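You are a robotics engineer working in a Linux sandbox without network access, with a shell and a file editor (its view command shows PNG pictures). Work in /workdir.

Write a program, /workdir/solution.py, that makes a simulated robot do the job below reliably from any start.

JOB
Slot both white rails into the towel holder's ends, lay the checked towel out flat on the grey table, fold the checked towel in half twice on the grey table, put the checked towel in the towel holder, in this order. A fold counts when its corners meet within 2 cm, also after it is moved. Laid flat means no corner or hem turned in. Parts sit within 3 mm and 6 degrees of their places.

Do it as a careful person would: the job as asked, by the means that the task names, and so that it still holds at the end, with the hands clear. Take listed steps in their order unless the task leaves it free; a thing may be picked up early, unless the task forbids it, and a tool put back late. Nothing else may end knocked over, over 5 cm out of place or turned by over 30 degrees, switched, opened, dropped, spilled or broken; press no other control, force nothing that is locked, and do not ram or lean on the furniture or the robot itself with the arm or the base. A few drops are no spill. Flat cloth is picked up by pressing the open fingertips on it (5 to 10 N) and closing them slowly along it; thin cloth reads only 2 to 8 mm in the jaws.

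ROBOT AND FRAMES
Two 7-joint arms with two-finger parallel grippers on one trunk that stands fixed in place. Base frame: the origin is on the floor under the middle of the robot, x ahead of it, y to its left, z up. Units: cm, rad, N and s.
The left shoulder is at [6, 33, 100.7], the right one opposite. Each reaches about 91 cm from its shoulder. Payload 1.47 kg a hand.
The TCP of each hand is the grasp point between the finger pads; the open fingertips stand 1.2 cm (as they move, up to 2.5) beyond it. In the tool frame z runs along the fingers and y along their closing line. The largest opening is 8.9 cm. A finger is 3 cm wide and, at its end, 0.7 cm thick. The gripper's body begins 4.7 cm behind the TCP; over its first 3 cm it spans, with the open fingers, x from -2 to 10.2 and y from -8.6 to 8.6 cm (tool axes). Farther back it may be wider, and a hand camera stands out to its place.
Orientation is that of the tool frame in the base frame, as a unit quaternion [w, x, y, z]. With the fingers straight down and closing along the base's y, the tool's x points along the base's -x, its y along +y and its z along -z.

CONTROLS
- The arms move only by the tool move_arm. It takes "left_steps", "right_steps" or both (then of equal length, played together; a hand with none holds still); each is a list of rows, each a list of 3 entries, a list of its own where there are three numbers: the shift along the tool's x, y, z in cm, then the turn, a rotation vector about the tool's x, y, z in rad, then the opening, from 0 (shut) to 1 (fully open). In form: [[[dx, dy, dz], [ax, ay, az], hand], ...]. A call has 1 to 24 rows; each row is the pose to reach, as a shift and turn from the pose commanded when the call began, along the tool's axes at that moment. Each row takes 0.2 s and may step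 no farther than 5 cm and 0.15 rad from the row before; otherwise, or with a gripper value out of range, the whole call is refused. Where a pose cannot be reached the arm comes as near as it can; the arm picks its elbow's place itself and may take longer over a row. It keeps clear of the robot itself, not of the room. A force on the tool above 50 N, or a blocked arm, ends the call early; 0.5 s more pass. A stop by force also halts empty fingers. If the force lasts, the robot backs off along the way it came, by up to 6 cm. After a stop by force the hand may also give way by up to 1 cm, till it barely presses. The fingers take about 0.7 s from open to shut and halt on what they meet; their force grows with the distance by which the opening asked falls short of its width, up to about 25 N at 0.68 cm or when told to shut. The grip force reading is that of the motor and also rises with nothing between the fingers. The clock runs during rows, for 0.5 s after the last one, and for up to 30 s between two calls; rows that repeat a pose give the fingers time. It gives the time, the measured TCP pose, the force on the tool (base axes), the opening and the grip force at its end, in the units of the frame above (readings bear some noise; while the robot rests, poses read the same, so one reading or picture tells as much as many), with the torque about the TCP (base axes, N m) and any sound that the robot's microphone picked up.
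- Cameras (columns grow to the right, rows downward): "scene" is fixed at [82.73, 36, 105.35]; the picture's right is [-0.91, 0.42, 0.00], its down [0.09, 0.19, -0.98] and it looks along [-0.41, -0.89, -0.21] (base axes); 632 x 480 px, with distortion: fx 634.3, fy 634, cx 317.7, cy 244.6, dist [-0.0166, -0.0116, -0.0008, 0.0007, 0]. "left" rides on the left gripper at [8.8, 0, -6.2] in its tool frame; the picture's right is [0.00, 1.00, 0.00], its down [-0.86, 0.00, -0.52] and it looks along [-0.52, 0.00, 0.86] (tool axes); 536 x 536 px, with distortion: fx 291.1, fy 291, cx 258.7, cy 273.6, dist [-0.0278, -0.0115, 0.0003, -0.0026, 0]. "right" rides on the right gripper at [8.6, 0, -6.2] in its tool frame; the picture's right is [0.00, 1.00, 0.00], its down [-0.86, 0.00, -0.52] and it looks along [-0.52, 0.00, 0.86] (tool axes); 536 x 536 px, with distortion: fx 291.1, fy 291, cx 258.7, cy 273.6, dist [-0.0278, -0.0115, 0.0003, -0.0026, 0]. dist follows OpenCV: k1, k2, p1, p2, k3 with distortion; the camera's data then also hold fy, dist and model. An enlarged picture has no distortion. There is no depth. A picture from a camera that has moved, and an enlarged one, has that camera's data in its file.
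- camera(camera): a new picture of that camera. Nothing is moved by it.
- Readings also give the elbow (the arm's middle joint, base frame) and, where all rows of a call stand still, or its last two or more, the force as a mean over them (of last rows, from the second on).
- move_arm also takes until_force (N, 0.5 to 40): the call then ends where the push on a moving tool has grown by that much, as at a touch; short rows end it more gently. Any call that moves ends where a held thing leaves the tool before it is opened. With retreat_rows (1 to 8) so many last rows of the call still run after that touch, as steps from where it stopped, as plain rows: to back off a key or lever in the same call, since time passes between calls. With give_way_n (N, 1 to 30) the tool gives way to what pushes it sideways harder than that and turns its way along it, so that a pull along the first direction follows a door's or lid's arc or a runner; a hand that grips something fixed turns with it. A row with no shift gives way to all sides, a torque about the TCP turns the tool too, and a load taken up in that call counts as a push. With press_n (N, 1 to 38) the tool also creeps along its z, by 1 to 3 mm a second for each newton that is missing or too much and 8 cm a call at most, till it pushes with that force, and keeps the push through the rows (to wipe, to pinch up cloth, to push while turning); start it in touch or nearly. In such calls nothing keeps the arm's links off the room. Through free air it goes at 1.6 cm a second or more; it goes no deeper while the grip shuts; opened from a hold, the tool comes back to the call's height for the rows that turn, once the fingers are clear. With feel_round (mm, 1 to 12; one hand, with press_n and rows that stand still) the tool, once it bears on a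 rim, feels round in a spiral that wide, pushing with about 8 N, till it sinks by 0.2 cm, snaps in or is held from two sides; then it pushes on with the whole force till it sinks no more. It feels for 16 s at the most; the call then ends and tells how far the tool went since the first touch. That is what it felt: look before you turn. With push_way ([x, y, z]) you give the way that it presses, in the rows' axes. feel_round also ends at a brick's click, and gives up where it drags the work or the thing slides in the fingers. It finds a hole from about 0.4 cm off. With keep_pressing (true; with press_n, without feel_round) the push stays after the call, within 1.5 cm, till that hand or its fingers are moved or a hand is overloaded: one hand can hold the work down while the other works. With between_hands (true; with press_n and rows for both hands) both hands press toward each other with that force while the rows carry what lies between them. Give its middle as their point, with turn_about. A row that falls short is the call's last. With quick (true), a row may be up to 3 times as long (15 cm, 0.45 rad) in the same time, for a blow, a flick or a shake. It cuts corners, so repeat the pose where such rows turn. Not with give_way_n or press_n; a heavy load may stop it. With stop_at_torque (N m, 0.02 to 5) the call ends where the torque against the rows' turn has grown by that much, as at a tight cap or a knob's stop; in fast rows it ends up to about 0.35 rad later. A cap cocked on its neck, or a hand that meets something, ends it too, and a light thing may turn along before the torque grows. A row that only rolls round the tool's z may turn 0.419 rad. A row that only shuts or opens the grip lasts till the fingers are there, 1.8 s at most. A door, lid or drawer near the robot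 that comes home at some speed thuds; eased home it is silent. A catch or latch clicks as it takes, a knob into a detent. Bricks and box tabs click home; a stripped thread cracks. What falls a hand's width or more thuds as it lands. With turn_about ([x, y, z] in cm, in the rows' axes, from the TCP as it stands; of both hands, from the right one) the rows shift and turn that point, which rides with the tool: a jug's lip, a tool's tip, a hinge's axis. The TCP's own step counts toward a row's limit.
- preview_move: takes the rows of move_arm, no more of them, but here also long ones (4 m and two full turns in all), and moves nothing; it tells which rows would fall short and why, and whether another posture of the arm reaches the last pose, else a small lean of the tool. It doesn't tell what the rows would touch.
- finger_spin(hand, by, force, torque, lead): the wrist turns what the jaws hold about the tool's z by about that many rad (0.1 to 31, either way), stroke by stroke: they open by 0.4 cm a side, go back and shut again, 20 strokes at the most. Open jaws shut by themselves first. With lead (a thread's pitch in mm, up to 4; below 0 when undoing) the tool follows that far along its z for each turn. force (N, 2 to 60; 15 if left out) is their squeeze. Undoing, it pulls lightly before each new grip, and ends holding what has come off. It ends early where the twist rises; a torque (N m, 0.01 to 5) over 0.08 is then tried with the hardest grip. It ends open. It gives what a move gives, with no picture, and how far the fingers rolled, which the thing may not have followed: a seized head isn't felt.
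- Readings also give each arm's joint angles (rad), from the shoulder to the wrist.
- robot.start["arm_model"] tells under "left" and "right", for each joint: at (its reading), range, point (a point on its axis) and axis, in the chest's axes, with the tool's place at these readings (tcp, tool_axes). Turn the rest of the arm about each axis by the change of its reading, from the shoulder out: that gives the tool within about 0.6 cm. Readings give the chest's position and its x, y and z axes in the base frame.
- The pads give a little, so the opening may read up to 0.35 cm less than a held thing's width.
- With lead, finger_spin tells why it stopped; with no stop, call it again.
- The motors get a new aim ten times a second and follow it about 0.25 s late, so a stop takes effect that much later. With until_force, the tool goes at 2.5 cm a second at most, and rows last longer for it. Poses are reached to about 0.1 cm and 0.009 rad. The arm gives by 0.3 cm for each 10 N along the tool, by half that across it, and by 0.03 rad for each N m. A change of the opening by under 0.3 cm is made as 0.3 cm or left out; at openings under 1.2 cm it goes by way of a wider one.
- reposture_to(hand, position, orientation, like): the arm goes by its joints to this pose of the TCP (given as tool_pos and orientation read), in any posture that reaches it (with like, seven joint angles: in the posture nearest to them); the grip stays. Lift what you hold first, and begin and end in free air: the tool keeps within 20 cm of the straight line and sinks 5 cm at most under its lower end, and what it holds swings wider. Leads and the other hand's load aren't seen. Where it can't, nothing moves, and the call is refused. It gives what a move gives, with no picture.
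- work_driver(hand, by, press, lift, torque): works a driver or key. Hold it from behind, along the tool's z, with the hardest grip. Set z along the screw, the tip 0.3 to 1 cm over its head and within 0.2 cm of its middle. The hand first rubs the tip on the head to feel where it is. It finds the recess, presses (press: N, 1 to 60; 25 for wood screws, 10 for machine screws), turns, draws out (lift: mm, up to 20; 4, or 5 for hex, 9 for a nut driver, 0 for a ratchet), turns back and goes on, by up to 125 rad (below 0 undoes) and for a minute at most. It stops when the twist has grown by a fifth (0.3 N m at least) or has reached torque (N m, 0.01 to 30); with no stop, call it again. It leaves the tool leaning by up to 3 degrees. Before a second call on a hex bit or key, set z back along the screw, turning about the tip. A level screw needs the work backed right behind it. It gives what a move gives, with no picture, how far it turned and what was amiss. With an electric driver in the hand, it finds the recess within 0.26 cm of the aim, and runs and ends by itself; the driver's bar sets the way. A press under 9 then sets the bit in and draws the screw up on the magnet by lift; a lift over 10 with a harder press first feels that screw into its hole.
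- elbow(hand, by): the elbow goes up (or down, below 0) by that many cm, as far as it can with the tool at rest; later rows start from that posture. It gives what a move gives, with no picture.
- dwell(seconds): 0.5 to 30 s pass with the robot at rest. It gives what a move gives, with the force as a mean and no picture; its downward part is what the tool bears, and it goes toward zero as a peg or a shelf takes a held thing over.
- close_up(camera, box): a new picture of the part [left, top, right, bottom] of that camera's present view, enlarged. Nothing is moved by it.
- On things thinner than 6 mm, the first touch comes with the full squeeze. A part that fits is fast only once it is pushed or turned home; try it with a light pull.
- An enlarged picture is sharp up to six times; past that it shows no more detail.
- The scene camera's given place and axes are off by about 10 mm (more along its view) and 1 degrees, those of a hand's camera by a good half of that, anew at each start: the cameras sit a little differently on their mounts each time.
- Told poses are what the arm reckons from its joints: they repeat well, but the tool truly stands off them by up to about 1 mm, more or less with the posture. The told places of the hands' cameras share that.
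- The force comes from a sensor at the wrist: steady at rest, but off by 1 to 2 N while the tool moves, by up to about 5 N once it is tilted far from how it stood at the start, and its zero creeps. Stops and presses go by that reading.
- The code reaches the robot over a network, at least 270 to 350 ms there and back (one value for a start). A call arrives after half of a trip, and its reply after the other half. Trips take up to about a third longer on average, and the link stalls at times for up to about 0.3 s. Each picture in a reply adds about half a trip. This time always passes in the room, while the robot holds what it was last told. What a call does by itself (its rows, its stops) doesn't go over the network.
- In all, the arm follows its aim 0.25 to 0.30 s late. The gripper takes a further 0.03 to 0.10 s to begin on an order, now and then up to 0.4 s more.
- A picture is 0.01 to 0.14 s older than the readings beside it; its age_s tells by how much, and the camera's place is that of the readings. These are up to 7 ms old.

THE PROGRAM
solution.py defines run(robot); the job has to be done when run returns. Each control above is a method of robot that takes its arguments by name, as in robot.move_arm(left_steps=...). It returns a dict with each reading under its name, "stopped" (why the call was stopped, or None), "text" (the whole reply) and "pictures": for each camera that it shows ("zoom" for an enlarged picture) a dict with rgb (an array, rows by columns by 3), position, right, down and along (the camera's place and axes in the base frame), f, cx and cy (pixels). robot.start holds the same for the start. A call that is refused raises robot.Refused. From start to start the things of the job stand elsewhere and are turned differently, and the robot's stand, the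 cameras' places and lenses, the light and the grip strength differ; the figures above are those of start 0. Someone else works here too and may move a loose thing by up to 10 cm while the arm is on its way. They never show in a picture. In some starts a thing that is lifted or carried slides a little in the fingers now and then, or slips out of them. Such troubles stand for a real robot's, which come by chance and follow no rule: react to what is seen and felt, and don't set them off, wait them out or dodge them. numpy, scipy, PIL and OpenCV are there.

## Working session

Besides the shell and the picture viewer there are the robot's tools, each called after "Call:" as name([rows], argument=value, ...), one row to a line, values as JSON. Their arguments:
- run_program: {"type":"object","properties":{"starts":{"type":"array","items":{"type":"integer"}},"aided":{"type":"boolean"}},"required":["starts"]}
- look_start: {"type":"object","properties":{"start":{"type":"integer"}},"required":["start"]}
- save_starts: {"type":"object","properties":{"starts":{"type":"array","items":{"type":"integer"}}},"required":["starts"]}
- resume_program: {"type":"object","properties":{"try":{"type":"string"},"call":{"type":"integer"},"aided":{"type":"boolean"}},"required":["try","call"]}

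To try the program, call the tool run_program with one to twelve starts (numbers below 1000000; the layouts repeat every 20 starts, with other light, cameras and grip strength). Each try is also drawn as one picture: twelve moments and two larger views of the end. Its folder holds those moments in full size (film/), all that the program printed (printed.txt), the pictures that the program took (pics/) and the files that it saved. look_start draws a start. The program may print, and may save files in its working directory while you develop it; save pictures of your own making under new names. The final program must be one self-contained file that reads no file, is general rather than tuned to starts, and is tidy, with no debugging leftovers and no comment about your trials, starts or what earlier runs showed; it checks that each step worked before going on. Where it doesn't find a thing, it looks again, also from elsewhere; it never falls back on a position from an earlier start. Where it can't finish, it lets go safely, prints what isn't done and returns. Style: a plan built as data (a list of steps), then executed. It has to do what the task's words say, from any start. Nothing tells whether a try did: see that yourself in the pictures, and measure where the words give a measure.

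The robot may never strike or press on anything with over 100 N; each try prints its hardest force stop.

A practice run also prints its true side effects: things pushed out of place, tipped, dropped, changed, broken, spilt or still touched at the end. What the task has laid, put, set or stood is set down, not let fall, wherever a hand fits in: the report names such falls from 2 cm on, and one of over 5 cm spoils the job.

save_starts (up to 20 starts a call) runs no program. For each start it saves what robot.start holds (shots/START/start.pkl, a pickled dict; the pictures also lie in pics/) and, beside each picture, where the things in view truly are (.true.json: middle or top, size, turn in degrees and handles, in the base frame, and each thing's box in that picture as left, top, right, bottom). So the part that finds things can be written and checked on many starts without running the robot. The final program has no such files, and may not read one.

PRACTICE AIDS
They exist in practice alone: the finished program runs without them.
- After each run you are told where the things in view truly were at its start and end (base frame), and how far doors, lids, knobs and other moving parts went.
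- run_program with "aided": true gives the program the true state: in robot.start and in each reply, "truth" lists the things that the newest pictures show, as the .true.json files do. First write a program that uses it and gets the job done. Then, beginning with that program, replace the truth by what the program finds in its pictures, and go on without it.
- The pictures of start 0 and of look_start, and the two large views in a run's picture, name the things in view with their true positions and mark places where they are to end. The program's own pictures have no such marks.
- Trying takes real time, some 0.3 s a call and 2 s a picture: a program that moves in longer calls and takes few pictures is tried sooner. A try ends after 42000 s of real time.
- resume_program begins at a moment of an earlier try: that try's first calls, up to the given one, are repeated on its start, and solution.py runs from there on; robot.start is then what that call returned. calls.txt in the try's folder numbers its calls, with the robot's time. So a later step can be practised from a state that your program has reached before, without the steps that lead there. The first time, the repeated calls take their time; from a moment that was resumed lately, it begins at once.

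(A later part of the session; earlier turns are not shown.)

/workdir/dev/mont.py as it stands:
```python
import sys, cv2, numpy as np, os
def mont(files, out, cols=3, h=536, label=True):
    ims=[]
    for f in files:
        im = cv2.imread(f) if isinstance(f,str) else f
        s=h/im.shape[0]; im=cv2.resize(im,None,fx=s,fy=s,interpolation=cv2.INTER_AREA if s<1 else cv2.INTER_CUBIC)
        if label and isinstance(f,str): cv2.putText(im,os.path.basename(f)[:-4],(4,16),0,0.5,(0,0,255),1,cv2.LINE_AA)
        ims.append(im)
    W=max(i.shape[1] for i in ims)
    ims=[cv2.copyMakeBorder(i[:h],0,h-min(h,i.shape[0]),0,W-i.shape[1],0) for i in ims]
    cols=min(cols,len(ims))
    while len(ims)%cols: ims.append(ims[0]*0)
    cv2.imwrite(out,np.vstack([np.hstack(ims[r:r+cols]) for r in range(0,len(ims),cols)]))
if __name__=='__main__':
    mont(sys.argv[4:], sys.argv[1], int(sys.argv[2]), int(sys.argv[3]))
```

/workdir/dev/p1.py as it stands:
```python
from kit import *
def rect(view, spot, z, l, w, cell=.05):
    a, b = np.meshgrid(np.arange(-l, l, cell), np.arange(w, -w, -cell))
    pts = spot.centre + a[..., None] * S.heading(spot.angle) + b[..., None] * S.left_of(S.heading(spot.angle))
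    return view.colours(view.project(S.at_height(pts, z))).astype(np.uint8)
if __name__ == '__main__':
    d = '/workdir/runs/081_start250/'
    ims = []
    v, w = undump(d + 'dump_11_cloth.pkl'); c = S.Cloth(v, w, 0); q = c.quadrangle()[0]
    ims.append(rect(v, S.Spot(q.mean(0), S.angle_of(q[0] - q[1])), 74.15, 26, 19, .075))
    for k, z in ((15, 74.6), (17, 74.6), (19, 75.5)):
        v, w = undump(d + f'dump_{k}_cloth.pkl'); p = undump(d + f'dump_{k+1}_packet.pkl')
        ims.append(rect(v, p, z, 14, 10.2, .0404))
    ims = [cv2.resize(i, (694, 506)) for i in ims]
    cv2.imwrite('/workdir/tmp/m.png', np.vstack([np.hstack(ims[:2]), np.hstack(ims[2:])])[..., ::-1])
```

```bash
cd /workdir; cat src/00_head.py src/50_cloth.py src/90_plan.py
```

```text
"""Slot two rails into a towel holder, spread a towel, fold it twice and lay it in the holder.

Lengths are in cm, angles in rad, forces in N; places are in the robot's base frame.
"""
import collections
import contextlib
import itertools
import math
from dataclasses import dataclass, replace
from functools import partial
from typing import Callable

import cv2
import numpy as np
from scipy import ndimage, optimize
from scipy.spatial.transform import Rotation

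PI = math.pi
HANDS = ("left", "right")
TABLE_Z = 74.0


class Trouble(Exception):
    """A step did not go as planned."""


class Slipped(Trouble):
    """A hand has lost what it held."""


class Missed(Trouble):
    """The jaws have shut without what they were to take."""


class OutOfReach(Trouble):
    """An arm has stopped short of its pose."""


def unit(v):
    v = np.asarray(v, float)
    return v / np.linalg.norm(v)


def heading(angle):
    return np.array([math.cos(angle), math.sin(angle)])


def angle_of(v):
    return math.atan2(v[1], v[0])


def left_of(v):
    return np.array([-v[1], v[0]])


def at_height(xy, z):
    xy = np.asarray(xy, float)[..., :2]
    return np.concatenate([xy, np.full(xy.shape[:-1] + (1,), float(z))], axis=-1)


def nearest_turn(angle, near, period=PI):
    """The angle, give or take whole periods, that lies closest to near."""
    return angle + period * round((near - angle) / period)


def excess(value, least, most):
    """How far a value lies outside a range."""
    return abs(value - np.clip(value, least, most))


def rectangle(centre, angle, length, width):
    along = heading(angle)
    signs = np.array([[1, 1], [-1, 1], [-1, -1], [1, -1]]) / 2
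    return np.asarray(centre)[:2] + signs[:, :1] * length * along + signs[:, 1:] * width * left_of(along)


# ---------------------------------------------------------------- seeing the towel and the free table

TOWEL_LENGTH, TOWEL_WIDTH = 47.2, 33.2
CLOTH_Z = TABLE_Z + 0.2
OUTLINE_STEP = 0.15
TRUE_CORNER = 1.5


def is_yellow(tones):
    return (tones[..., 1] > 0.38) & (tones[..., 1] > 1.9 * tones[..., 0])


def fit_line(points):
    """A point on the line through the points, its direction from the first to the last, and their scatter."""
    middle = points.mean(0)
    _, spread, ways = np.linalg.svd(points - middle, full_matrices=False)
    return middle, ways[0] * math.copysign(1.0, ways[0] @ (points[-1] - points[0])), spread[1] / math.sqrt(len(points))


def crossing(one, other):
    """Where two lines, each a point and a direction, meet."""
    return one[0] + one[1] * ((other[0] - one[0]) @ left_of(other[1])) / (one[1] @ left_of(other[1]) + 1e-9)


def side_lengths(corners):
    return np.linalg.norm(corners - np.roll(corners, -1, 0), axis=1)


@dataclass
class Corner:
    """A pointed place of the towel's outline; its edges lead anticlockwise and clockwise from the tip.

    The lower the flaw, the more it looks like a true corner that lies flat.
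    """
    tip: np.ndarray
    edges: np.ndarray
    flaw: float

    @property
    def inward(self):
        return unit(self.edges.sum(0))


class Cloth:
    """The towel as one picture shows it, taken to lie at height z. Short of x = brink, the ground is the floor."""

    def __init__(self, view, near, brink, z=CLOTH_Z):
        self.chart = chart = Chart(near, 42, 0.14)
        self.tones, seen = chart.draw(view, z)
        self.yellow = is_yellow(self.tones) & seen
        warmth = ndimage.gaussian_filter(self.tones[..., 0] + self.tones[..., 1], 0.7)
        light, share = (ndimage.gaussian_filter(layer, 7) for layer in (self.tones[..., 2] * self.yellow, 1.0 * self.yellow))
        striped = ((warmth > 0.13) & (self.tones[..., 0] < 0.18) & ((self.tones[..., 2] + 0.25) * share > light) &
                   chart.grown(self.yellow, 1.2) & seen & (chart.points[..., 0] > brink + 1))
        mask = (striped | self.yellow) & (warmth > cv2.dilate(warmth, chart.disc(0.3)) / 2)
        patches = chart.patches(chart.tidy(mask, 0.55, 0.15), 25)
        if not patches:
            raise Trouble("the towel is not in sight")
        self.mask = ndimage.binary_fill_holes(patches[0])
        self.area = self.mask.sum() * chart.cell**2
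        self.centre = chart.points[self.mask].mean(0)
        self.unseen = chart.grown(~seen, 0.8)
        self.cut_at = chart.points[self.mask & self.unseen]
        self.outline = self._trace()

    def _trace(self):
        """Evenly spaced points round the towel, anticlockwise."""
        contour = max(cv2.findContours(self.mask.astype(np.uint8), cv2.RETR_EXTERNAL, cv2.CHAIN_APPROX_NONE)[0], key=len)
        points = ndimage.gaussian_filter1d(self.chart.place(contour[:, 0]), 1.2, axis=0, mode="wrap")
        if cv2.contourArea(points.astype(np.float32), oriented=True) < 0:
            points = points[::-1]
        run = np.concatenate([[0], np.cumsum(np.linalg.norm(np.diff(points, axis=0), axis=1))])
        return np.stack([np.interp(np.arange(0, run[-1], OUTLINE_STEP), run, column) for column in points.T], axis=1)

    def at(self, layer, points):
        column, row = np.moveaxis(np.clip(self.chart.pixel(points).round().astype(int), 0, self.chart.size - 1), -1, 0)
        return layer[row, column]

    def corners(self):
        """The pointed places of the outline, the most corner-like first."""
        span = round(2.5 / OUTLINE_STEP)
        before, after = self.outline - np.roll(self.outline, span, 0), np.roll(self.outline, -span, 0) - self.outline
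        turns = np.arctan2(before[:, 0] * after[:, 1] - before[:, 1] * after[:, 0], (before * after).sum(1))
        peaks = np.flatnonzero((turns > 0.7) & (turns == ndimage.maximum_filter1d(turns, 2 * span, mode="wrap")))
        return sorted((self._corner(k) for k in peaks if not self.at(self.unseen, self.outline[k])),
                      key=lambda corner: corner.flaw)

    def _corner(self, index):
        """A true corner is square and sharp, and holds one plain, evenly lit check with a stripe on each side."""
        steps = np.arange(round(0.7 / OUTLINE_STEP), round(5.5 / OUTLINE_STEP))
        lines = [fit_line(self.outline.take(index + side * steps, axis=0, mode="wrap")) for side in (1, -1)]
        edges, tip = np.array([line[1] for line in lines]), self.outline[index]
        bluntness = np.linalg.norm(crossing(*lines) - tip)
        if bluntness < 1.2:
            tip = crossing(*lines)
        grid = tip + np.moveaxis(np.meshgrid(*[np.arange(1.2, 6.7, 0.2)] * 2, indexing="ij"), 0, -1) @ edges
        yellow, light = self.at(self.yellow, grid), self.at(self.tones[..., 2], grid)
        flaws = [abs(edges[0] @ edges[1]) / 0.4, max(line[2] for line in lines) / 0.3, bluntness / 1.5,
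                 (1 - yellow[:12, :12].mean()) / 0.2, light[:12, :12].std() / 0.15,
                 yellow[12:, :12].mean(1).min(), yellow[:12, 12:].mean(0).min()]
        return Corner(tip, edges, float(np.linalg.norm(flaws)))

    def tip_toward(self, way):
        """The most corner-like place at the end of the towel that reaches farthest this way."""
        tip = self.outline[np.argmax(self.outline @ way)]
        for corner in self.corners():
            if (tip - corner.tip) @ way < (6 if corner.flaw < TRUE_CORNER else 1.5):
                return corner
        around = self.chart.points[self.mask]
        inward = angle_of(around[np.linalg.norm(around - tip, axis=1) < 6].mean(0) - tip)
        return Corner(tip, np.array([heading(inward - PI / 4), heading(inward + PI / 4)]), 3.0)

    def side_line(self, start, way, length):
        """The line that fits the outline beside a stretch from start along way, and how far the outline covers that."""
        offsets = self.outline - start
        along = offsets @ way
        near = np.flatnonzero((along > 1) & (along < length) & (abs(offsets @ left_of(way)) < 0.7 + 0.12 * along))
        if len(near) < 10:
            return (start, way, math.inf), 0.0
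        return fit_line(self.outline[near[np.argsort(along[near])]]), len(near) * OUTLINE_STEP

    def hem_toward(self, way):
        """The middle of a hem that lies open this way, facing outward, or None. One of its corners may be turned in."""
        for corner, side in itertools.product(self.corners(), (1, -1)):
            along = corner.edges[0 if side > 0 else 1]
            if corner.flaw > TRUE_CORNER or side * left_of(along) @ way > -0.75:
                continue
            (point, along, scatter), covered = self.side_line(corner.tip, along, TOWEL_WIDTH - 6)
            outward = -side * left_of(along)
            start = point + along * ((corner.tip - point) @ along)
            band = self.outline[abs((self.outline - start) @ outward + 4) < 4] - start
            width = (band @ along).max()
            log("hem?", corner.tip, corner.flaw, scatter, covered, width)
            if scatter < 0.75 and covered > TOWEL_WIDTH - 12 and -2.6 < width - TOWEL_WIDTH < 1.5:
                return Spot(start + along * TOWEL_WIDTH / 2, angle_of(outward))
        return None

    def notch(self, corner, ways):
        """How far apart the two sides end that lead from a corner along these ways: layers that do not meet leave a notch."""
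        ends = []
        for way in ways:
            point, along, _ = self.side_line(corner + 2.5 * way, way, 7.5)[0]
            ends.append(self.outline[np.argmin(self.outline @ along + 100 * (abs((self.outline - point) @ left_of(along)) > 0.3))])
        return math.dist(*ends)

    def gap_to(self, point):
        return np.linalg.norm(self.outline - point, axis=1).min()

    def quadrangle(self):
        """The corners of the four-sided figure that fits the outline, anticlockwise from the start of a long side.

        Also gives how far the outline strays from that figure.
        """
        corners = rectangle(*self.chart.box_round(self.mask))
        for _ in range(3):
            lines = []
            for start, end in zip(corners, np.roll(corners, -1, 0)):
                along = (self.outline - start) @ unit(end - start)
                aside = abs((self.outline - start) @ left_of(unit(end - start)))
                near = (along > 1.5) & (along < np.linalg.norm(end - start) - 1.5) & (aside < 4)
                if near.sum() < 10:
                    return corners, math.inf
                lines.append(fit_line(self.outline[near]))
            corners = np.array([crossing(lines[k - 1], lines[k]) for k in range(4)])
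        border = np.concatenate([np.linspace(start, end, 40) for start, end in zip(corners, np.roll(corners, -1, 0))])
        gaps = np.linalg.norm(border[:, None] - self.outline, axis=2)
        return corners, max(gaps.min(1).max(), gaps.min(0).max() - 0.3)


@dataclass
class Spot:
    """A place on the table with a direction that counts as ahead."""
    centre: np.ndarray
    angle: float

    def at(self, ahead, left=0.0):
        return self.centre + ahead * heading(self.angle) + left * left_of(heading(self.angle))

    def moved(self, ahead, left=0.0):
        return Spot(self.at(ahead, left), self.angle)

    def locate(self, point):
        """How far ahead and to the left a point lies."""
        offset = np.asarray(point)[:2] - self.centre
        return offset @ heading(self.angle), offset @ left_of(heading(self.angle))

    def border(self, behind, ahead, right, left):
        corners = [self.at(-behind, -right), self.at(ahead, -right), self.at(ahead, left), self.at(-behind, left)]
        return np.concatenate([np.linspace(corners[k - 1], corners[k], 24) for k in range(4)])


class Table:
    """Where the table top is free, as far as it has been seen."""

    def __init__(self, views, near, holder):
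        self.chart = chart = Chart(near, 52, 0.5)
        seen_at_all, taken = np.zeros((2, chart.size, chart.size), bool)
        edges = []
        for view in views:
            tones, seen = chart.draw(view)
            towel = chart.grown(chart.tidy(is_yellow(tones) & seen, 1.0, 0.5), 2.0)
            taken |= seen & ~towel & (np.linalg.norm(tones[..., :2], axis=-1) > 0.17)
            seen_at_all |= seen
            edges += self._edges(tones, seen & ~towel, near)
        if not edges:
            raise Trouble("the table's edge is not in sight")
        self.edge = max(edges)
        taken = chart.tidy(taken, 1.0, 1.0) | ~seen_at_all
        box = chart.fill(rectangle(holder.centre, holder.angle, *HOLDER_SIZE[:2]))
        brink = chart.points[..., 0] < self.edge
        tall = taken & seen_at_all & ~chart.grown(box, 6) & ~chart.grown(brink, 2)
        self._to = {"anything": self._distances(taken | box | brink), "low things": self._distances(tall | box),
                    "tall things": self._distances(tall)}

    def _edges(self, tones, seen, near):
        """The x of every long, sharp step between the robot and the given place; the last is the table's edge."""
        steps = np.linalg.norm(tones[3:] - tones[:-3], axis=-1)
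        steps = ndimage.maximum_filter1d(steps, 3, axis=0)
        usable = seen[3:] & seen[:-3] & (abs(self.chart.points[3:, :, 1] - near[1]) < 22)
        return [x for x, row, use in zip(self.chart.points[:, 0, 0], steps, usable)
                if x < near[0] - 10 and use.sum() > 50 and np.percentile(row[use], 35) > 0.12]

    def _distances(self, taken):
        return self.chart.cell * (ndimage.distance_transform_edt(~taken) - ndimage.distance_transform_edt(taken))

    def room(self, points, to="anything"):
        """How far the points are from things on the table; "anything" takes in the table's edge."""
        column, row = np.moveaxis(np.clip(self.chart.pixel(points).round().astype(int), 0, self.chart.size - 1), -1, 0)
        return self._to[to][row, column]

    def spots(self, turns, zones, spans):
        """Places for a piece of work, the best first, each well apart from the ones before.

        turns is the range of their direction, against the mean direction of the two arms. Each zone names what
        to keep clear of, by how much, and how far the work extends behind, ahead, to the right and to the left.
        Each span names a point of the robot, a point ahead and to the left of the spot, and a range of distances.
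        """
        centres = self.chart.points[::2, ::2].reshape(-1, 2)
        centres = centres[self.room(centres) > 8]
        natural = np.mean([np.arctan2(*(centres - SHOULDER[hand][:2]).T[::-1]) for hand in HANDS], axis=0)
        angles, costs = np.radians(np.arange(-60, 61, 4)), []
        for angle in angles:
            spot = Spot(np.zeros(2), angle)
            cost = 150 * excess(angle - natural, *turns)**2 + 3 * (angle - natural - np.mean(turns))**2
            for to, wanted, extent in zones:
                cost += 40 * np.maximum(1 - self.room(centres[:, None] + spot.border(*extent), to).min(1) / wanted, 0)**2
            for anchor, point, least, most in spans:
                cost += excess(np.linalg.norm(centres + spot.at(*point) - anchor[:2], axis=1), least, most)**2 / 6
            costs.append(cost)
        costs = np.array(costs)
        for _ in range(12):
            k, j = np.unravel_index(costs.argmin(), costs.shape)
            log("spot", centres[j], math.degrees(angles[k]), float(costs[k, j]), [float(self.room(Spot(centres[j], angles[k]).border(*extent), to).min()) for to, _, extent in zones], np.array([np.linalg.norm(Spot(centres[j], angles[k]).at(*point) - anchor[:2]) for anchor, point, _, _ in spans]).round())
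            yield Spot(centres[j], angles[k])
            costs[np.hypot(30 * (angles[:, None] - angles[k]), np.linalg.norm(centres - centres[j], axis=1)) < 4] = np.inf


# ---------------------------------------------------------------- the plan

PATIENCE = 2400.0


@dataclass
class Step:
    """act raises Trouble unless it has worked. The hands are then freed, and the work goes back to a named step.

    Where back_to names several, they take turns from one failure to the next.
    """
    name: str
    act: Callable
    free_hands: Callable
    back_to: list
    tries: int = 8


def clear_away(arms):
    """Opens both hands and takes them away from the work."""
    arms.holding.clear()
    arms.go({hand: arms.shifted(hand, 0, FULL_GAP) for hand in HANDS})
    arms.park()


def make_plan(arms):
    eye = Eye(arms)
    work, spreader = HolderWork(arms, eye), Spreader(arms, eye)
    folder = Folder(arms, spreader)
    stower = Stower(arms, folder, work)
    clear, put_down = partial(clear_away, arms), spreader.put_down
    log(keep(arms, eye, work, spreader, folder, stower))
    aside, rails, survey = "take the hands aside", "find the rails", "find room on the table"
    hang, flat, stowed = "take the towel by a corner", "lay the towel flat", "see that it lies folded in the holder"
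    half, quarter = "see that the first fold meets", "see that the second fold meets"
    return [
        Step(aside, arms.park, clear, [aside]),
        Step("calibrate the camera", work.calibrate, clear, [aside]),
        Step(rails, work.inspect, clear, [rails]),
        Step("slot the first rail", partial(work.fill, 1), clear, [rails]),
        Step("slot the second rail", partial(work.fill, 2), clear, [rails]),
        Step(survey, lambda: spreader.survey(work.holder), clear, [survey]),
        Step(hang, spreader.take_corner, put_down, [hang]),
        Step("take the opposite corner", spreader.take_diagonal, put_down, [hang], 12),
        Step("take it by a hem", spreader.take_hem, put_down, [hang], 12),
        Step("lay it down by that hem", spreader.lay_back, put_down, [hang]),
        Step(flat, spreader.lay_flat, put_down, [hang]),
        Step("pinch its middle", folder.pinch_single, put_down, [flat]),
        Step("fold it in half", partial(folder.fold, FIRST_FOLD), put_down, [hang]),
        Step(half, partial(folder.check, HALF), clear, [flat]),
        Step("pinch its new middle", folder.pinch_double, put_down, [half, flat], 12),
        Step("fold it in half again", partial(folder.fold, SECOND_FOLD), put_down, [hang]),
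        Step("look at the holder again", stower.confirm_holder, clear, [rails]),
        Step(quarter, partial(folder.check, QUARTER), clear, [hang]),
        Step("slide the folded towel up to the holder", stower.line_up, clear, [quarter]),
        Step("gather its closed edge", stower.scoop, clear, [quarter]),
        Step("draw it into the holder", stower.tow, put_down, [quarter]),
        Step(stowed, stower.check, clear, [hang]),
        Step("take the hands clear", clear, clear, [stowed]),
    ]


def execute(plan, arms):
    """Works through the plan; gives the steps that are left undone."""
    names, failures, index = [step.name for step in plan], collections.Counter(), 0
    while index < len(plan):
        step = plan[index]
        try:
            log(begin(step))
            step.act()
            index += 1
        except Trouble as trouble:
            print(f"Could not {step.name}: {trouble}.")
            log("TROUBLE", repr(trouble))
            with contextlib.suppress(Trouble):
                step.free_hands()
            index = names.index(step.back_to[failures[step.name] % len(step.back_to)])
            failures[step.name] += 1
            if failures[step.name] == step.tries or arms.readings["t"] > PATIENCE:
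                break
    return plan[index:]


def run(robot):
    arms = Arms(robot)
    undone = execute(make_plan(arms), arms)
    if undone:
        with contextlib.suppress(Trouble):
            clear_away(arms)
        print("Not done: " + "; ".join(step.name for step in undone) + ".")
    else:
        print("The rails are slotted, and the folded towel is in the holder.")
```

```bash
cd /workdir; cat src/70_folds.py src/80_stow.py; cat dev/h9.py; cat dev/log.py
```

```text
# ---------------------------------------------------------------- folding the towel

CREASE_GAP, RIDGE_GAPS = 4.8, (4.1, 4.4, 4.8)
HEM_INSET, CLOSED_INSET = 1.8, 1.0
RIDGE_LIFT = 4.0
TWO_LAYERS_PINCHED, TWO_LAYERS_HUNG = (0.36, 1.0), 0.33
BRUSH, LOW_LEAN, RETREAT = 11.0, 0.75, 2.8


@dataclass
class Fold:
    """How a fold is made: the hands pinch the crease at both ends, lift it and lay it down toward the robot.

    turn is the hands' yaw against the way ahead, and landing tells what the place needs where the towel is laid.
    lean is how far the hands lie back as the towel first touches: the less it bends there, the less its layers shift.
    A double towel is laid down in one quick stroke, which gives its layers no time to shift.
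    """
    double: bool
    turn: float
    lean: float
    landing: Needs


FIRST_FOLD = Fold(False, PI / 2, 0.6, Needs(
    (0.5, 1.1),
    (("anything", 3.5, (12, 15, 17, 17)), ("low things", 2, (18, 0, 18, 17)), ("tall things", 2, (22, 20, 25, 17))),
    ((SHOULDER["left"], (10, 0), 40, 67), (SHOULDER["right"], (-10, 0), 34, 67), (SHOULDER["right"], (-19, 15), 28, 99),
     (SHOULDER["right"], (-11, -15), 34, 99),
     (np.zeros(2), (-19, 15), 28, 99), (SHOULDER["left"], (23, 15), 40, 78), (SHOULDER["right"], (23, -15), 40, 78))))
SECOND_FOLD = Fold(True, 3 * PI / 2, 1.4, Needs(
    (-0.35, 0.1),
    (("anything", 5, (9, 15, 14, 12)), ("low things", 2, (20, 0, 13, 13)), ("tall things", 2, (22, 9, 13, 21))),
    ((SHOULDER["left"], (20, 10), 40, 77), (SHOULDER["right"], (20, -10), 40, 77), (SHOULDER["left"], (-8, 10), 50, 99),
     (SHOULDER["right"], (-8, -10), 45, 99), (np.zeros(2), (-8, 0), 46, 99))))

Outline = collections.namedtuple("Outline", "ground distance length width stray taper notch")
HALF = Outline(TABLE_Z + 0.4, 36, 34.8, 25.2, 1.6, 1.5, None)
QUARTER = Outline(TABLE_Z + 0.8, 30, 24.7, 17.85, 1.3, 1.0, 1.65)
STOWED = Outline(FLOOR_Z + 0.8, 30, 25.2, 18.2, 1.5, 1.5, 1.8)


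class Folder(TowelHands):
    """Folds the flat towel. packet is where it lies after a fold, facing along the crease to the left."""

    def __init__(self, arms, spreader):
        super().__init__(arms)
        self.spreader = spreader
        self.packet = self.crease = self.half = self.flap = None

    def find_crease(self, fold):
        """Finds the line that halves the towel's long sides; gives where the hands are to pinch it, along those sides."""
        corners = self.spreader.cloth.quadrangle()[0]
        ends, sides = (corners[[0, 2]] + corners[[1, 3]]) / 2, corners[[0, 3]] - corners[[1, 2]]
        left, right = HEM_INSET, CLOSED_INSET if fold.double else HEM_INSET
        self.crease = Spot(ends.mean(0), nearest_turn(angle_of(ends[1] - ends[0]) - PI / 2, 0)).moved(0, (right - left) / 2)
        self.half = (np.linalg.norm(ends[1] - ends[0]) - left - right) / 2
        self.flap = np.linalg.norm(sides, axis=1).mean() / 2
        self.turns = dict.fromkeys(HANDS, fold.turn + nearest_turn(angle_of(sides.sum(0)) - self.crease.angle, 0))
        log("crease", self.crease.centre, math.degrees(self.crease.angle), "skew", 1000 * (self.turns["left"] - fold.turn))
        self.arms.go(self.pair(self.crease, self.half + 4, 21, gap=CREASE_GAP))
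        return {hand: (self.crease.at(0, SIDE[hand] * self.half), self.crease.angle + self.turns[hand]) for hand in HANDS}

    def pinch_single(self):
        self.pinch(self.find_crease(FIRST_FOLD), CREASE_GAP)
        truth('scene')

    def pinch_double(self):
        """Raises a ridge in both layers from the edge where they are joined, and then pinches it at the hems.

        If the lower layer is not caught, the ridge is laid flat again.
        """
        places = self.find_crease(SECOND_FOLD)
        point, yaw = places["right"]
        self.pinch({"right": places["right"]}, CREASE_GAP)
        span = 2 * self.half - 3
        lifted = self.crease.at(0, span - math.sqrt(span**2 - RIDGE_LIFT**2) - self.half)
        self.move({"right": fingertips_at("right", at_height(lifted, TABLE_Z + 0.3 + RIDGE_LIFT), yaw, 0.0)}, step=1.4)
        if self.arms.width("right") > TWO_LAYERS_HUNG:
            for gap in RIDGE_GAPS:
                with contextlib.suppress(Missed):
                    self.pinch({"left": places["left"]}, gap, *TWO_LAYERS_PINCHED)
                    truth('scene')
                    return
                truth('scene')
        self.move({"right": fingertips_at("right", at_height(point, TABLE_Z + 0.4), yaw, 0.0)}, step=1.4)
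        self.unpinch(["right"], CREASE_GAP)
        raise Missed("the jaws do not catch the lower layer")

    def fold_path(self, fold, landing, lean):
        """The legs that carry the hanging towel to a landing, brush it down there, jerk it straight and leave it.

        The jerk takes up the slack that friction would leave in the outer layers. Each stage of the last three
        is a way ahead of where the crease is to lie, a height and a lean.
        """
        crease, drop, low = self.crease, self.flap - 1.2, min(lean, LOW_LEAN)
        end = landing.moved(-drop / 2)
        start = end.moved(drop + BRUSH + 3)
        carry = [self.pair(Spot(crease.centre + share * (start.centre - crease.centre), crease.angle + share * (start.angle - crease.angle)),
                           self.half, drop + 4) for share in np.linspace(0, 1, 5)] + [self.pair(start, self.half, drop + 4, lean)]
        brush = [(drop + BRUSH + 2, drop + 1.2, lean)]
        jerk = [(3.5, 2, low), (1.5, 1.2, low), (0.5, 1, low), (0, 0.8, low)]
        if fold.double:
            jerk[:0] = [(drop + 2, drop - 5, lean), (9.5, 4, (lean + low) / 2), (7.5, 1.5, low), (7.5, 1.5, low),
                        (10, 2.3, low), (13, 3, low), (13, 3, low)]
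        else:
            brush += [(drop + 2, drop - 3.5, lean), (9, 3.5, (lean + low) / 2), (7.5, 1.5, low), (13, 3, low)]
        leave = [(-RETREAT * math.sin(low), 0.35 + RETREAT * math.cos(low), low), (4, 19, low)]
        return carry, *([self.pair(end.moved(ahead), self.half, height, leant, gap) for ahead, height, leant in part]
                        for part, gap in ((brush, 0.0), (jerk, 0.0), (leave, 1.5)))

    def choose_landing(self, fold):
        """The best place for the folded towel that the arms can follow it to, and the lean that they manage there."""
        landings = list(self.spreader.table.spots(*fold.landing))
        for k, less in sorted(itertools.product(range(len(landings)), range(4)), key=lambda way: way[0] + 5 * way[1]):
            way = landings[k], fold.lean * (1 - 0.15 * less)
            if self.arms.can_go(*itertools.chain(*self.fold_path(fold, *way))):
                return way
        return landings[0], 0.3

    def fold(self, fold):
        """Lifts the pinched crease and lays the towel down."""
        landing, lean = self.choose_landing(fold)
        log("landing", landing.centre, math.degrees(landing.angle), lean)
        carry, brush, jerk, leave = self.fold_path(fold, landing, lean)
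        self.move(carry[0], step=2.5)
        truth('scene')
        if fold.double and min(self.arms.width(hand) for hand in HANDS) < TWO_LAYERS_HUNG:
            raise Slipped("the lower layer has left the jaws")
        self.move(*carry[1:], step=2, rest=3)
        self.move(*brush, step=2)
        log("hover", [self.arms.readings[hand + "_joint angles"] for hand in HANDS])
        truth('scene')
        self.arms.step_through(jerk, quick=True)
        log("laid", [self.arms.readings[hand + "_joint angles"] for hand in HANDS])
        truth('scene')
        self.spreader.where, self.packet = landing.centre, Spot(landing.centre, landing.angle + PI / 2)
        self.arms.holding.clear()
        self.arms.go({hand: self.arms.shifted(hand, 0, 1.5) for hand in HANDS})
        with contextlib.suppress(OutOfReach):
            self.arms.go(leave[0], step=1)
            self.arms.go(leave[1])
        log("left", [self.arms.readings[hand + "_joint angles"] for hand in HANDS])
        self.arms.park()

    def check(self, outline):
        """Sees that the folded towel has no more than the outline that it has when its corners meet."""
        cloth = self.spreader.observe(outline.distance, outline.ground)
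        corners, stray = cloth.quadrangle()
        self.packet = Spot(corners.mean(0), nearest_turn(angle_of((corners[[0, 3]] - corners[[1, 2]]).sum(0)), self.packet.angle))
        dump("packet", self.packet)
        sides, (length, width) = side_lengths(corners), cloth.chart.box_round(cloth.mask)[2:]
        log("folded", sides, stray, (length, width), corners.ravel())
        truth()
        if (stray > outline.stray or length > outline.length or width > outline.width or abs(sides[1] - sides[3]) > outline.taper or
                (outline.notch and self.measure_notch(corners, outline.ground) > outline.notch)):
            raise Trouble("the towel's corners do not meet")
        if outline is not STOWED and self.spreader.table.room(corners, "low things").min() < 0:
            raise Trouble("the folded towel does not lie on the bare table")

    def measure_notch(self, corners, ground):
        """Looks closely at the place where the towel's four corners lie on each other."""
        k = np.argmin(np.linalg.norm(corners - self.packet.at(TOWEL_LENGTH / 4, -TOWEL_WIDTH / 4), axis=1))
        view = self.spreader.eye.look(corners[k], 21)
        dump("corner", (view, corners, k))
        cloth = Cloth(view, corners[k], self.spreader.table.edge, ground)
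        notch = cloth.notch(corners[k], [unit(corners[(k + side) % 4] - corners[k]) for side in (-1, 1)])
        log("notch", notch)
        return notch


# ---------------------------------------------------------------- putting the folded towel in the holder

PACKET_LENGTH, PACKET_WIDTH, PACKET_THICKNESS = TOWEL_LENGTH / 2, TOWEL_WIDTH / 2, 0.3
SLIDE_PRESS, SLIDE_LEAD, GATE_GAP = 4.0, 3.5, 4.2
SCOOP_DEPTH, SCOOP_OUTSIDE, FOUR_LAYERS = 4.4, 1.5, (0.36, 1.05)
TOW_HEIGHT, TOW_LEAN, TOW_LENGTH = 9.0, -0.15, 12.0
TAIL_HOME, TAIL_RADIUS = 7.6, 8.0


def packet_border(spot):
    return spot.border(PACKET_LENGTH / 2, PACKET_LENGTH / 2, PACKET_WIDTH / 2, PACKET_WIDTH / 2)


def handier_turn(spots):
    """How far the right wrist must twist to close the jaws along each of these spots, and its yaw against them."""
    return min((max(abs(nearest_turn(spot.angle + turn - easy_yaw("right", spot.centre), 0, 2 * PI)) for spot in spots), turn)
               for turn in (PI / 2, -PI / 2))


@dataclass
class Route:
    """How the folded towel is towed to its home: it comes in askew by bend, and its tail follows an arc."""
    home: Spot
    bend: float

    def tail(self, share):
        """Where the part that trails on the ground is, with this share of the bend still to go."""
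        bend = share * self.bend
        return Spot(self.home.at(TAIL_HOME + TAIL_RADIUS * abs(math.sin(bend)), math.copysign(TAIL_RADIUS * (1 - math.cos(bend)), bend)),
                    self.home.angle + bend)

    def gate(self):
        """Where the towel lies before the holder when the tow begins."""
        entry = self.tail(1)
        rim = max(entry.locate(corner)[0] for corner in rectangle(self.home.centre, self.home.angle, *HOLDER_SIZE[:2]))
        return entry.moved(rim + GATE_GAP + PACKET_LENGTH / 2)

    def tow(self):
        """The hand's places on the way, each with a height and a lean."""
        end = self.home.moved(SCOOP_DEPTH - PACKET_LENGTH / 2)
        return ([(self.tail(1).moved(-3), TOW_HEIGHT, TOW_LEAN)] +
                [(self.tail(share).moved(share - 1 - TOW_LENGTH), TOW_HEIGHT - 2 + 2 * share, TOW_LEAN) for share in np.linspace(1, 0, 6)] +
                [(end.moved(0.3), 3.0, 0.0), (end.moved(-0.2), 1.5, 0.0)])


class Stower(TowelHands):
    """Tows the folded towel into the holder. Its loose end never hangs, so that its layers stay as they are.

    Its spots face from the towel's closed edge, where all layers are joined, to that loose end.
    """

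    def __init__(self, arms, folder, work):
        super().__init__(arms)
        self.folder, self.spreader, self.work = folder, folder.spreader, work
        self.route = None
        self.deeper = itertools.cycle((0.0, -0.45, 0.45))

    def confirm_holder(self):
        self.work.confirm()
        self.spreader.follow(self.work.holder)

    def slide_path(self, gate):
        start = self.folder.packet
        swing = nearest_turn(gate.angle - start.angle, 0, 2 * PI)
        return [Spot(start.centre + share * (gate.centre - start.centre), start.angle + share * swing) for share in np.linspace(0, 1, 7)]

    def route_cost(self, route):
        table, gate = self.spreader.table, route.gate()
        path, edge = self.slide_path(gate), gate.moved(SCOOP_DEPTH / 2 - PACKET_LENGTH / 2)
        spans = [math.dist(point, SHOULDER["right"][:2]) for point in (gate.at(-SLIDE_LEAD), edge.centre)]
        twist = max(handier_turn(path)[0], handier_turn([edge] + [spot for spot, _, _ in route.tow()])[0])
        crowded = max(max(1 - table.room(packet_border(spot), "low things").min(),
                          -table.room(spot.moved(-SLIDE_LEAD).border(9, 9, 11, 11), "tall things").min(), 0) for spot in path[1:])
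        return (3 * route.bend**2 + excess(np.array(spans), 25, UPRIGHT_REACH - 1).max()**2 / 2 + 20 * max(twist - 2.2, 0) + 5 * crowded +
                max(1 - table.room(packet_border(gate)).min(), 0)**2 / 4)

    def slide(self, gate):
        """Presses the open fingertips on the towel, and slides it over the table to the gate."""
        arms, path = self.arms, self.slide_path(gate)
        turn = handier_turn(path)[1]

        def over(spot, z):
            return {"right": fingertips_at("right", at_height(spot.at(-SLIDE_LEAD), z), spot.angle + turn, FULL_GAP)}

        arms.go(over(path[0], HOVER_Z), rest=1)
        self.descend(over(path[0], TABLE_Z + 1.0))
        arms.step_through([over(path[0], TABLE_Z + 0.6)] * 4, press_n=SLIDE_PRESS)
        arms.go(*[over(spot, arms.fingertips("right")[2]) for spot in path[1:]], step=1.5, press_n=SLIDE_PRESS)
        log("slid", arms.fingertips("right"), arms.force("right"), arms.here("right").lean)
        self.raise_hands(["right"])
        self.spreader.where, self.folder.packet = gate.centre, gate

    def line_up(self):
        """Chooses the route into the holder, and slides the towel till it is seen to lie at its gate."""
        holder = self.work.holder
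        self.route = min((Route(Spot(holder.centre[:2], holder.angle + half_turns * PI), bend)
                          for half_turns in (0, 1) for bend in np.linspace(-1.5, 1.5, 61)), key=self.route_cost)
        gate = self.route.gate()
        log("route", self.route.home.centre, math.degrees(self.route.home.angle), self.route.bend, gate.centre, self.route_cost(self.route))
        for _ in range(4):
            packet = self.folder.packet
            log("at gate?", gate.locate(packet.centre), nearest_turn(packet.angle - gate.angle, 0, 2 * PI))
            if math.dist(packet.centre, gate.centre) < 1.2 and math.cos(packet.angle - gate.angle) > 0.995:
                return
            self.slide(gate)
            self.folder.check(QUARTER)
        raise Trouble("the folded towel does not follow the hand")

    def scoop(self):
        """Gathers all layers at the closed edge into the right hand: one finger pins them, the other comes from outside."""
        arms, wide, edge = self.arms, SCOOP_DEPTH + SCOOP_OUTSIDE, self.folder.packet.moved(next(self.deeper) - PACKET_LENGTH / 2)
        self.turns["right"] = turn = handier_turn([edge] + [spot for spot, _, _ in self.route.tow()])[1]

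        def pose(gap, z):
            """The hand tilts so that the outer finger is on the table while the inner one is on the cloth."""
            thickness = np.interp(gap, [2, wide - 1.5], [PACKET_THICKNESS + 0.15, PACKET_THICKNESS])
            return {"right": fingertips_at("right", at_height(edge.at(SCOOP_DEPTH - gap / 2), z), edge.angle + turn, gap,
                                           math.asin(thickness / (gap + FINGER_THICKNESS)) * heading(edge.angle))}

        arms.go(pose(wide, HOVER_Z), rest=1)
        self.descend(pose(wide, TABLE_Z + 0.4))
        arms.step_through([pose(gap, TABLE_Z) for gap in [wide] * 4 + [*np.linspace(wide, 1.3, 13)[1:]]], press_n=PRESS)
        log("scooping", arms.fingertips("right"), arms.width("right"), arms.force("right"), arms.here("right").lean)
        self.work_jaws(["right"], [0.0], press_n=PRESS)
        log("scoop", arms.fingertips("right"), arms.width("right"))
        truth('scene')
        if excess(arms.width("right"), *FOUR_LAYERS):
            self.let_go(edge.moved(SCOOP_DEPTH), 0.5)
            raise Missed("the jaws did not catch the layers of the folded towel neatly")
        arms.holding.add("right")

    def towing(self, spot, height, lean=0.0, gap=0.0):
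        return {"right": fingertips_at("right", at_height(spot.centre, TABLE_Z + height), spot.angle + self.turns["right"], gap,
                                       lean * heading(spot.angle))}

    def let_go(self, spot, height):
        """Opens the jaws with the inner finger standing still, so that the gathered edge unrolls."""
        self.arms.holding.clear()
        self.arms.go(self.towing(spot, height), *[self.towing(spot.moved(-gap / 2), height, gap=gap) for gap in np.linspace(1.3, 4.8, 6)], rest=2)
        self.raise_hands(["right"])

    def tow(self):
        grip, path = self.folder.packet.moved(SCOOP_DEPTH - PACKET_LENGTH / 2), self.route.tow()
        self.move(self.towing(grip.moved(-0.3), 3), self.towing(grip.moved(-3), TOW_HEIGHT, TOW_LEAN), step=1.5, rest=1)
        truth('scene')
        self.move(*[self.towing(*place) for place in path[:2]], step=1.5)
        truth('scene')
        self.move(*[self.towing(*place) for place in path[2:]], step=1.4, rest=1)
        log("stow force", self.arms.force("right"))
        truth('scene')
        self.let_go(*path[-1][:2])
        self.spreader.where, self.folder.packet = self.route.home.centre, self.route.home

    def check(self):
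        """Sees that the towel lies inside the holder, still folded."""
        self.folder.check(STOWED)
        log("in holder", self.route.home.locate(self.folder.packet.centre), self.folder.packet.angle - self.route.home.angle)
        corners = at_height(self.spreader.cloth.quadrangle()[0], FLOOR_Z)
        if (abs(self.work.holder.to_local(corners)[:, :2]) > [SLOT_OFFSET, HOLDER_SIZE[1] / 2]).any():
            raise Trouble("the towel is not wholly inside the holder")


_begin = begin
def begin(step):
    if _ARMS[0].readings['t'] > CAP and ('a corner' in step.name or 'rail' in step.name or 'flat' in step.name): raise SystemError('time')
    _begin(step)
CAP = 620
def run(robot):
    arms = Arms(robot)
    try: print([s.name for s in execute(make_plan(arms), arms)])
    except SystemError: print('time cap')


import pickle
LOG = open('log.txt', 'w')
np.set_printoptions(precision=2, suppress=True, linewidth=250, legacy='1.25')
def _r(a): return round(a, 2) if isinstance(a, float) else [_r(b) for b in a] if isinstance(a, (list, tuple)) else a
def log(*a):
    if a and a[0] is not None: print(*map(_r, a), file=LOG, flush=True)
_N = [0]
_KINDS = (View, Body, Spot, Table, Chart, Corner)
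def _plain(o):
    if isinstance(o, (list, tuple)): return [_plain(b) for b in o]
    if isinstance(o, _KINDS): return dict({k: _plain(v) for k, v in o.__dict__.items()}, _class=type(o).__name__)
    return o
def _unplain(o):
    if isinstance(o, list): return [_unplain(b) for b in o]
    if isinstance(o, dict) and '_class' in o:
        x = object.__new__(globals()[o['_class']]); x.__dict__.update({k: _unplain(v) for k, v in o.items() if k != '_class'}); return x
    return o
def dump(name, o):
    _N[0] += 1; pickle.dump(_plain(o), open(f'dump_{_N[0]:02d}_{name}.pkl', 'wb'))
_ARMS = []
_STATE = ['mount', 'holder', 'held', 'filled', 'table', 'lane', 'where', 'tail', 'strung_out', 'trail', 'landing', 'packet', 'crease', 'half', 'flap', 'turns', 'way']
def keep(*things): _ARMS[:] = things
def begin(step):
    t = _ARMS[0].readings['t']
    log('STEP', step.name, t)
    pickle.dump([{k: _plain(v) for k, v in x.__dict__.items() if k in _STATE} for x in _ARMS[1:]], open(f'state_{t:06.1f}.pkl', 'wb'))
def restore(state):
    for x, d in zip(_ARMS[1:], state): x.__dict__.update({k: _unplain(v) for k, v in d.items()})
def truth(cam='right'):
    r = _ARMS[0].call('camera', camera=cam) if cam == 'scene' else _ARMS[0].readings
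    t = [t for t in r.get('truth', []) if t['name'] == 'checked towel']
    if t:
        C = np.array(t[0]['own_corners'])
        log('   TRUTH', (C - [*C.mean(0)[:2], 74]).round(1).tolist(), C.mean(0)[:2], t[0]['lies_open'], t[0]['top_z'], 'pairs', np.array([np.linalg.norm(C[i] - C[j]) for i, j in ((0, 3), (1, 2), (0, 1), (3, 2), (0, 2), (1, 3))]).round(1))
        return C
_SCENE = []
def peek(point, w=60, tag=''):
    arms = _ARMS[0]
    if not _SCENE: _SCENE.append(View(arms.call('camera', camera='scene')['pictures']['scene'], np.zeros(6)))
    u, v = _SCENE[0].project(np.asarray(point, float)[None])[0]
    u, v = np.clip(u, w, 631 - w), np.clip(v, w * .75, 479 - w * .75)
    r = arms.call('close_up', camera='scene', box=[int(u - w), int(v - w * .75), int(u + w), int(v + w * .75)])
    log('peek', tag, r.get('t', arms.readings['t']))
```

```bash
cd /workdir; cat dev/q2.py; cd dev; python3 q2.py 2>&1 | tail -50; cat fl.py
```

```text
from p1 import *
import sys,re
from mont import mont
ims=[]
for run in sys.argv[1:]:
    d=f'/workdir/runs/{run}/'
    fs=sorted(glob.glob(d+'dump_*_cloth.pkl'))
    L=open(d+'log.txt').read().splitlines()
    # index of cloth dumps: each 'cloth'/'tail'/'flaps' line is one dump
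    k=-1; picks=[]; last=None
    for i,l in enumerate(L):
        if l.startswith(('cloth','tail','flaps')): k+=1
        if l.startswith('flaps') and not picks:
            t=L[i-1]; picks.append((k,t))
        if l.startswith('flat?') and len(picks)==1: picks.append((k,L[i-1])); break
    for k,t in picks:
        C=np.array(eval(re.search(r'TRUTH (\[\[.*?\]\])',t).group(1))); m=np.array(re.search(r'\]\] \[([^\]]*)\]',t).group(1).split(),float)
        C[:,:2]+=m
        v,w=undump(fs[k])
        im=rect(v,S.Spot(C[1,:2],0),74.2,8,8,.05)[...,::-1].copy()
        cv2.circle(im,(160,160),3,(0,0,255),1)
        cv2.putText(im,f'{run[-3:]} {os.path.basename(fs[k])[5:7]} z{C[1,2]}',(4,16),0,.6,(0,0,255),2); ims.append(im)
mont(ims,'/workdir/tmp/m.png',8,220)
Traceback (most recent call last):
  File "/workdir/dev/q2.py", line 23, in <module>
    mont(ims,'/workdir/tmp/m.png',8,220)
    ~~~~^^^^^^^^^^^^^^^^^^^^^^^^^^^^^^^^
  File "/workdir/dev/mont.py", line 9, in mont
    W=max(i.shape[1] for i in ims)
ValueError: max() iterable argument is empty
"""lay-flat sequences"""
import sys,glob,re,ast,numpy as np
for d in sorted(sum([glob.glob(f'/workdir/runs/{a}*') for a in sys.argv[1:]],[])):
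    L=open(d+'/log.txt').read().splitlines(); on=False; out=[]
    for i,l in enumerate(L):
        if l.startswith('STEP'):
            if on: out.append('=> '+l[5:20]+' '+l.split()[-1]); print(d[-12:],' '.join(out)); out=[]
            on='lay the towel flat' in l
            if on: out.append(l.split()[-1])
        if not on: continue
        if l.startswith('flat?'):
            t=L[i-1]; n=[np.array(x.split(),float) for x in re.findall(r'\[([-\d\. ]+)\]',l)]
            s=''
            if 'TRUTH' in t:
                p=np.array(re.search(r'pairs \[([^\]]*)\]',t).group(1).split(),float); o=re.search(r'\] ([\d.]+) ([\d.]+) pairs',t).groups()
                s='o%s z%.1f w%.0f/%.0f'%(o[0],float(o[1])-74,p[2],p[3])
            out.append('[%.0f/%.0f %s]'%(n[0][0],n[0][2],s))
        elif l.startswith('relay'): out.append('RELAY')
        elif l.startswith('pinch'): out.append('('+','.join(re.findall(r'\]\)?,? (\d\.\d+)',l))+')')
        elif l.startswith('smooth'): out.append('sm')
        elif l.startswith('dragged') and not L[i-1].startswith('smooth'): out.append('BACK')
        elif l.startswith('remedy failed'): out.append('!'+l[14:21])
    if out: print(d[-12:],' '.join(out))
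```

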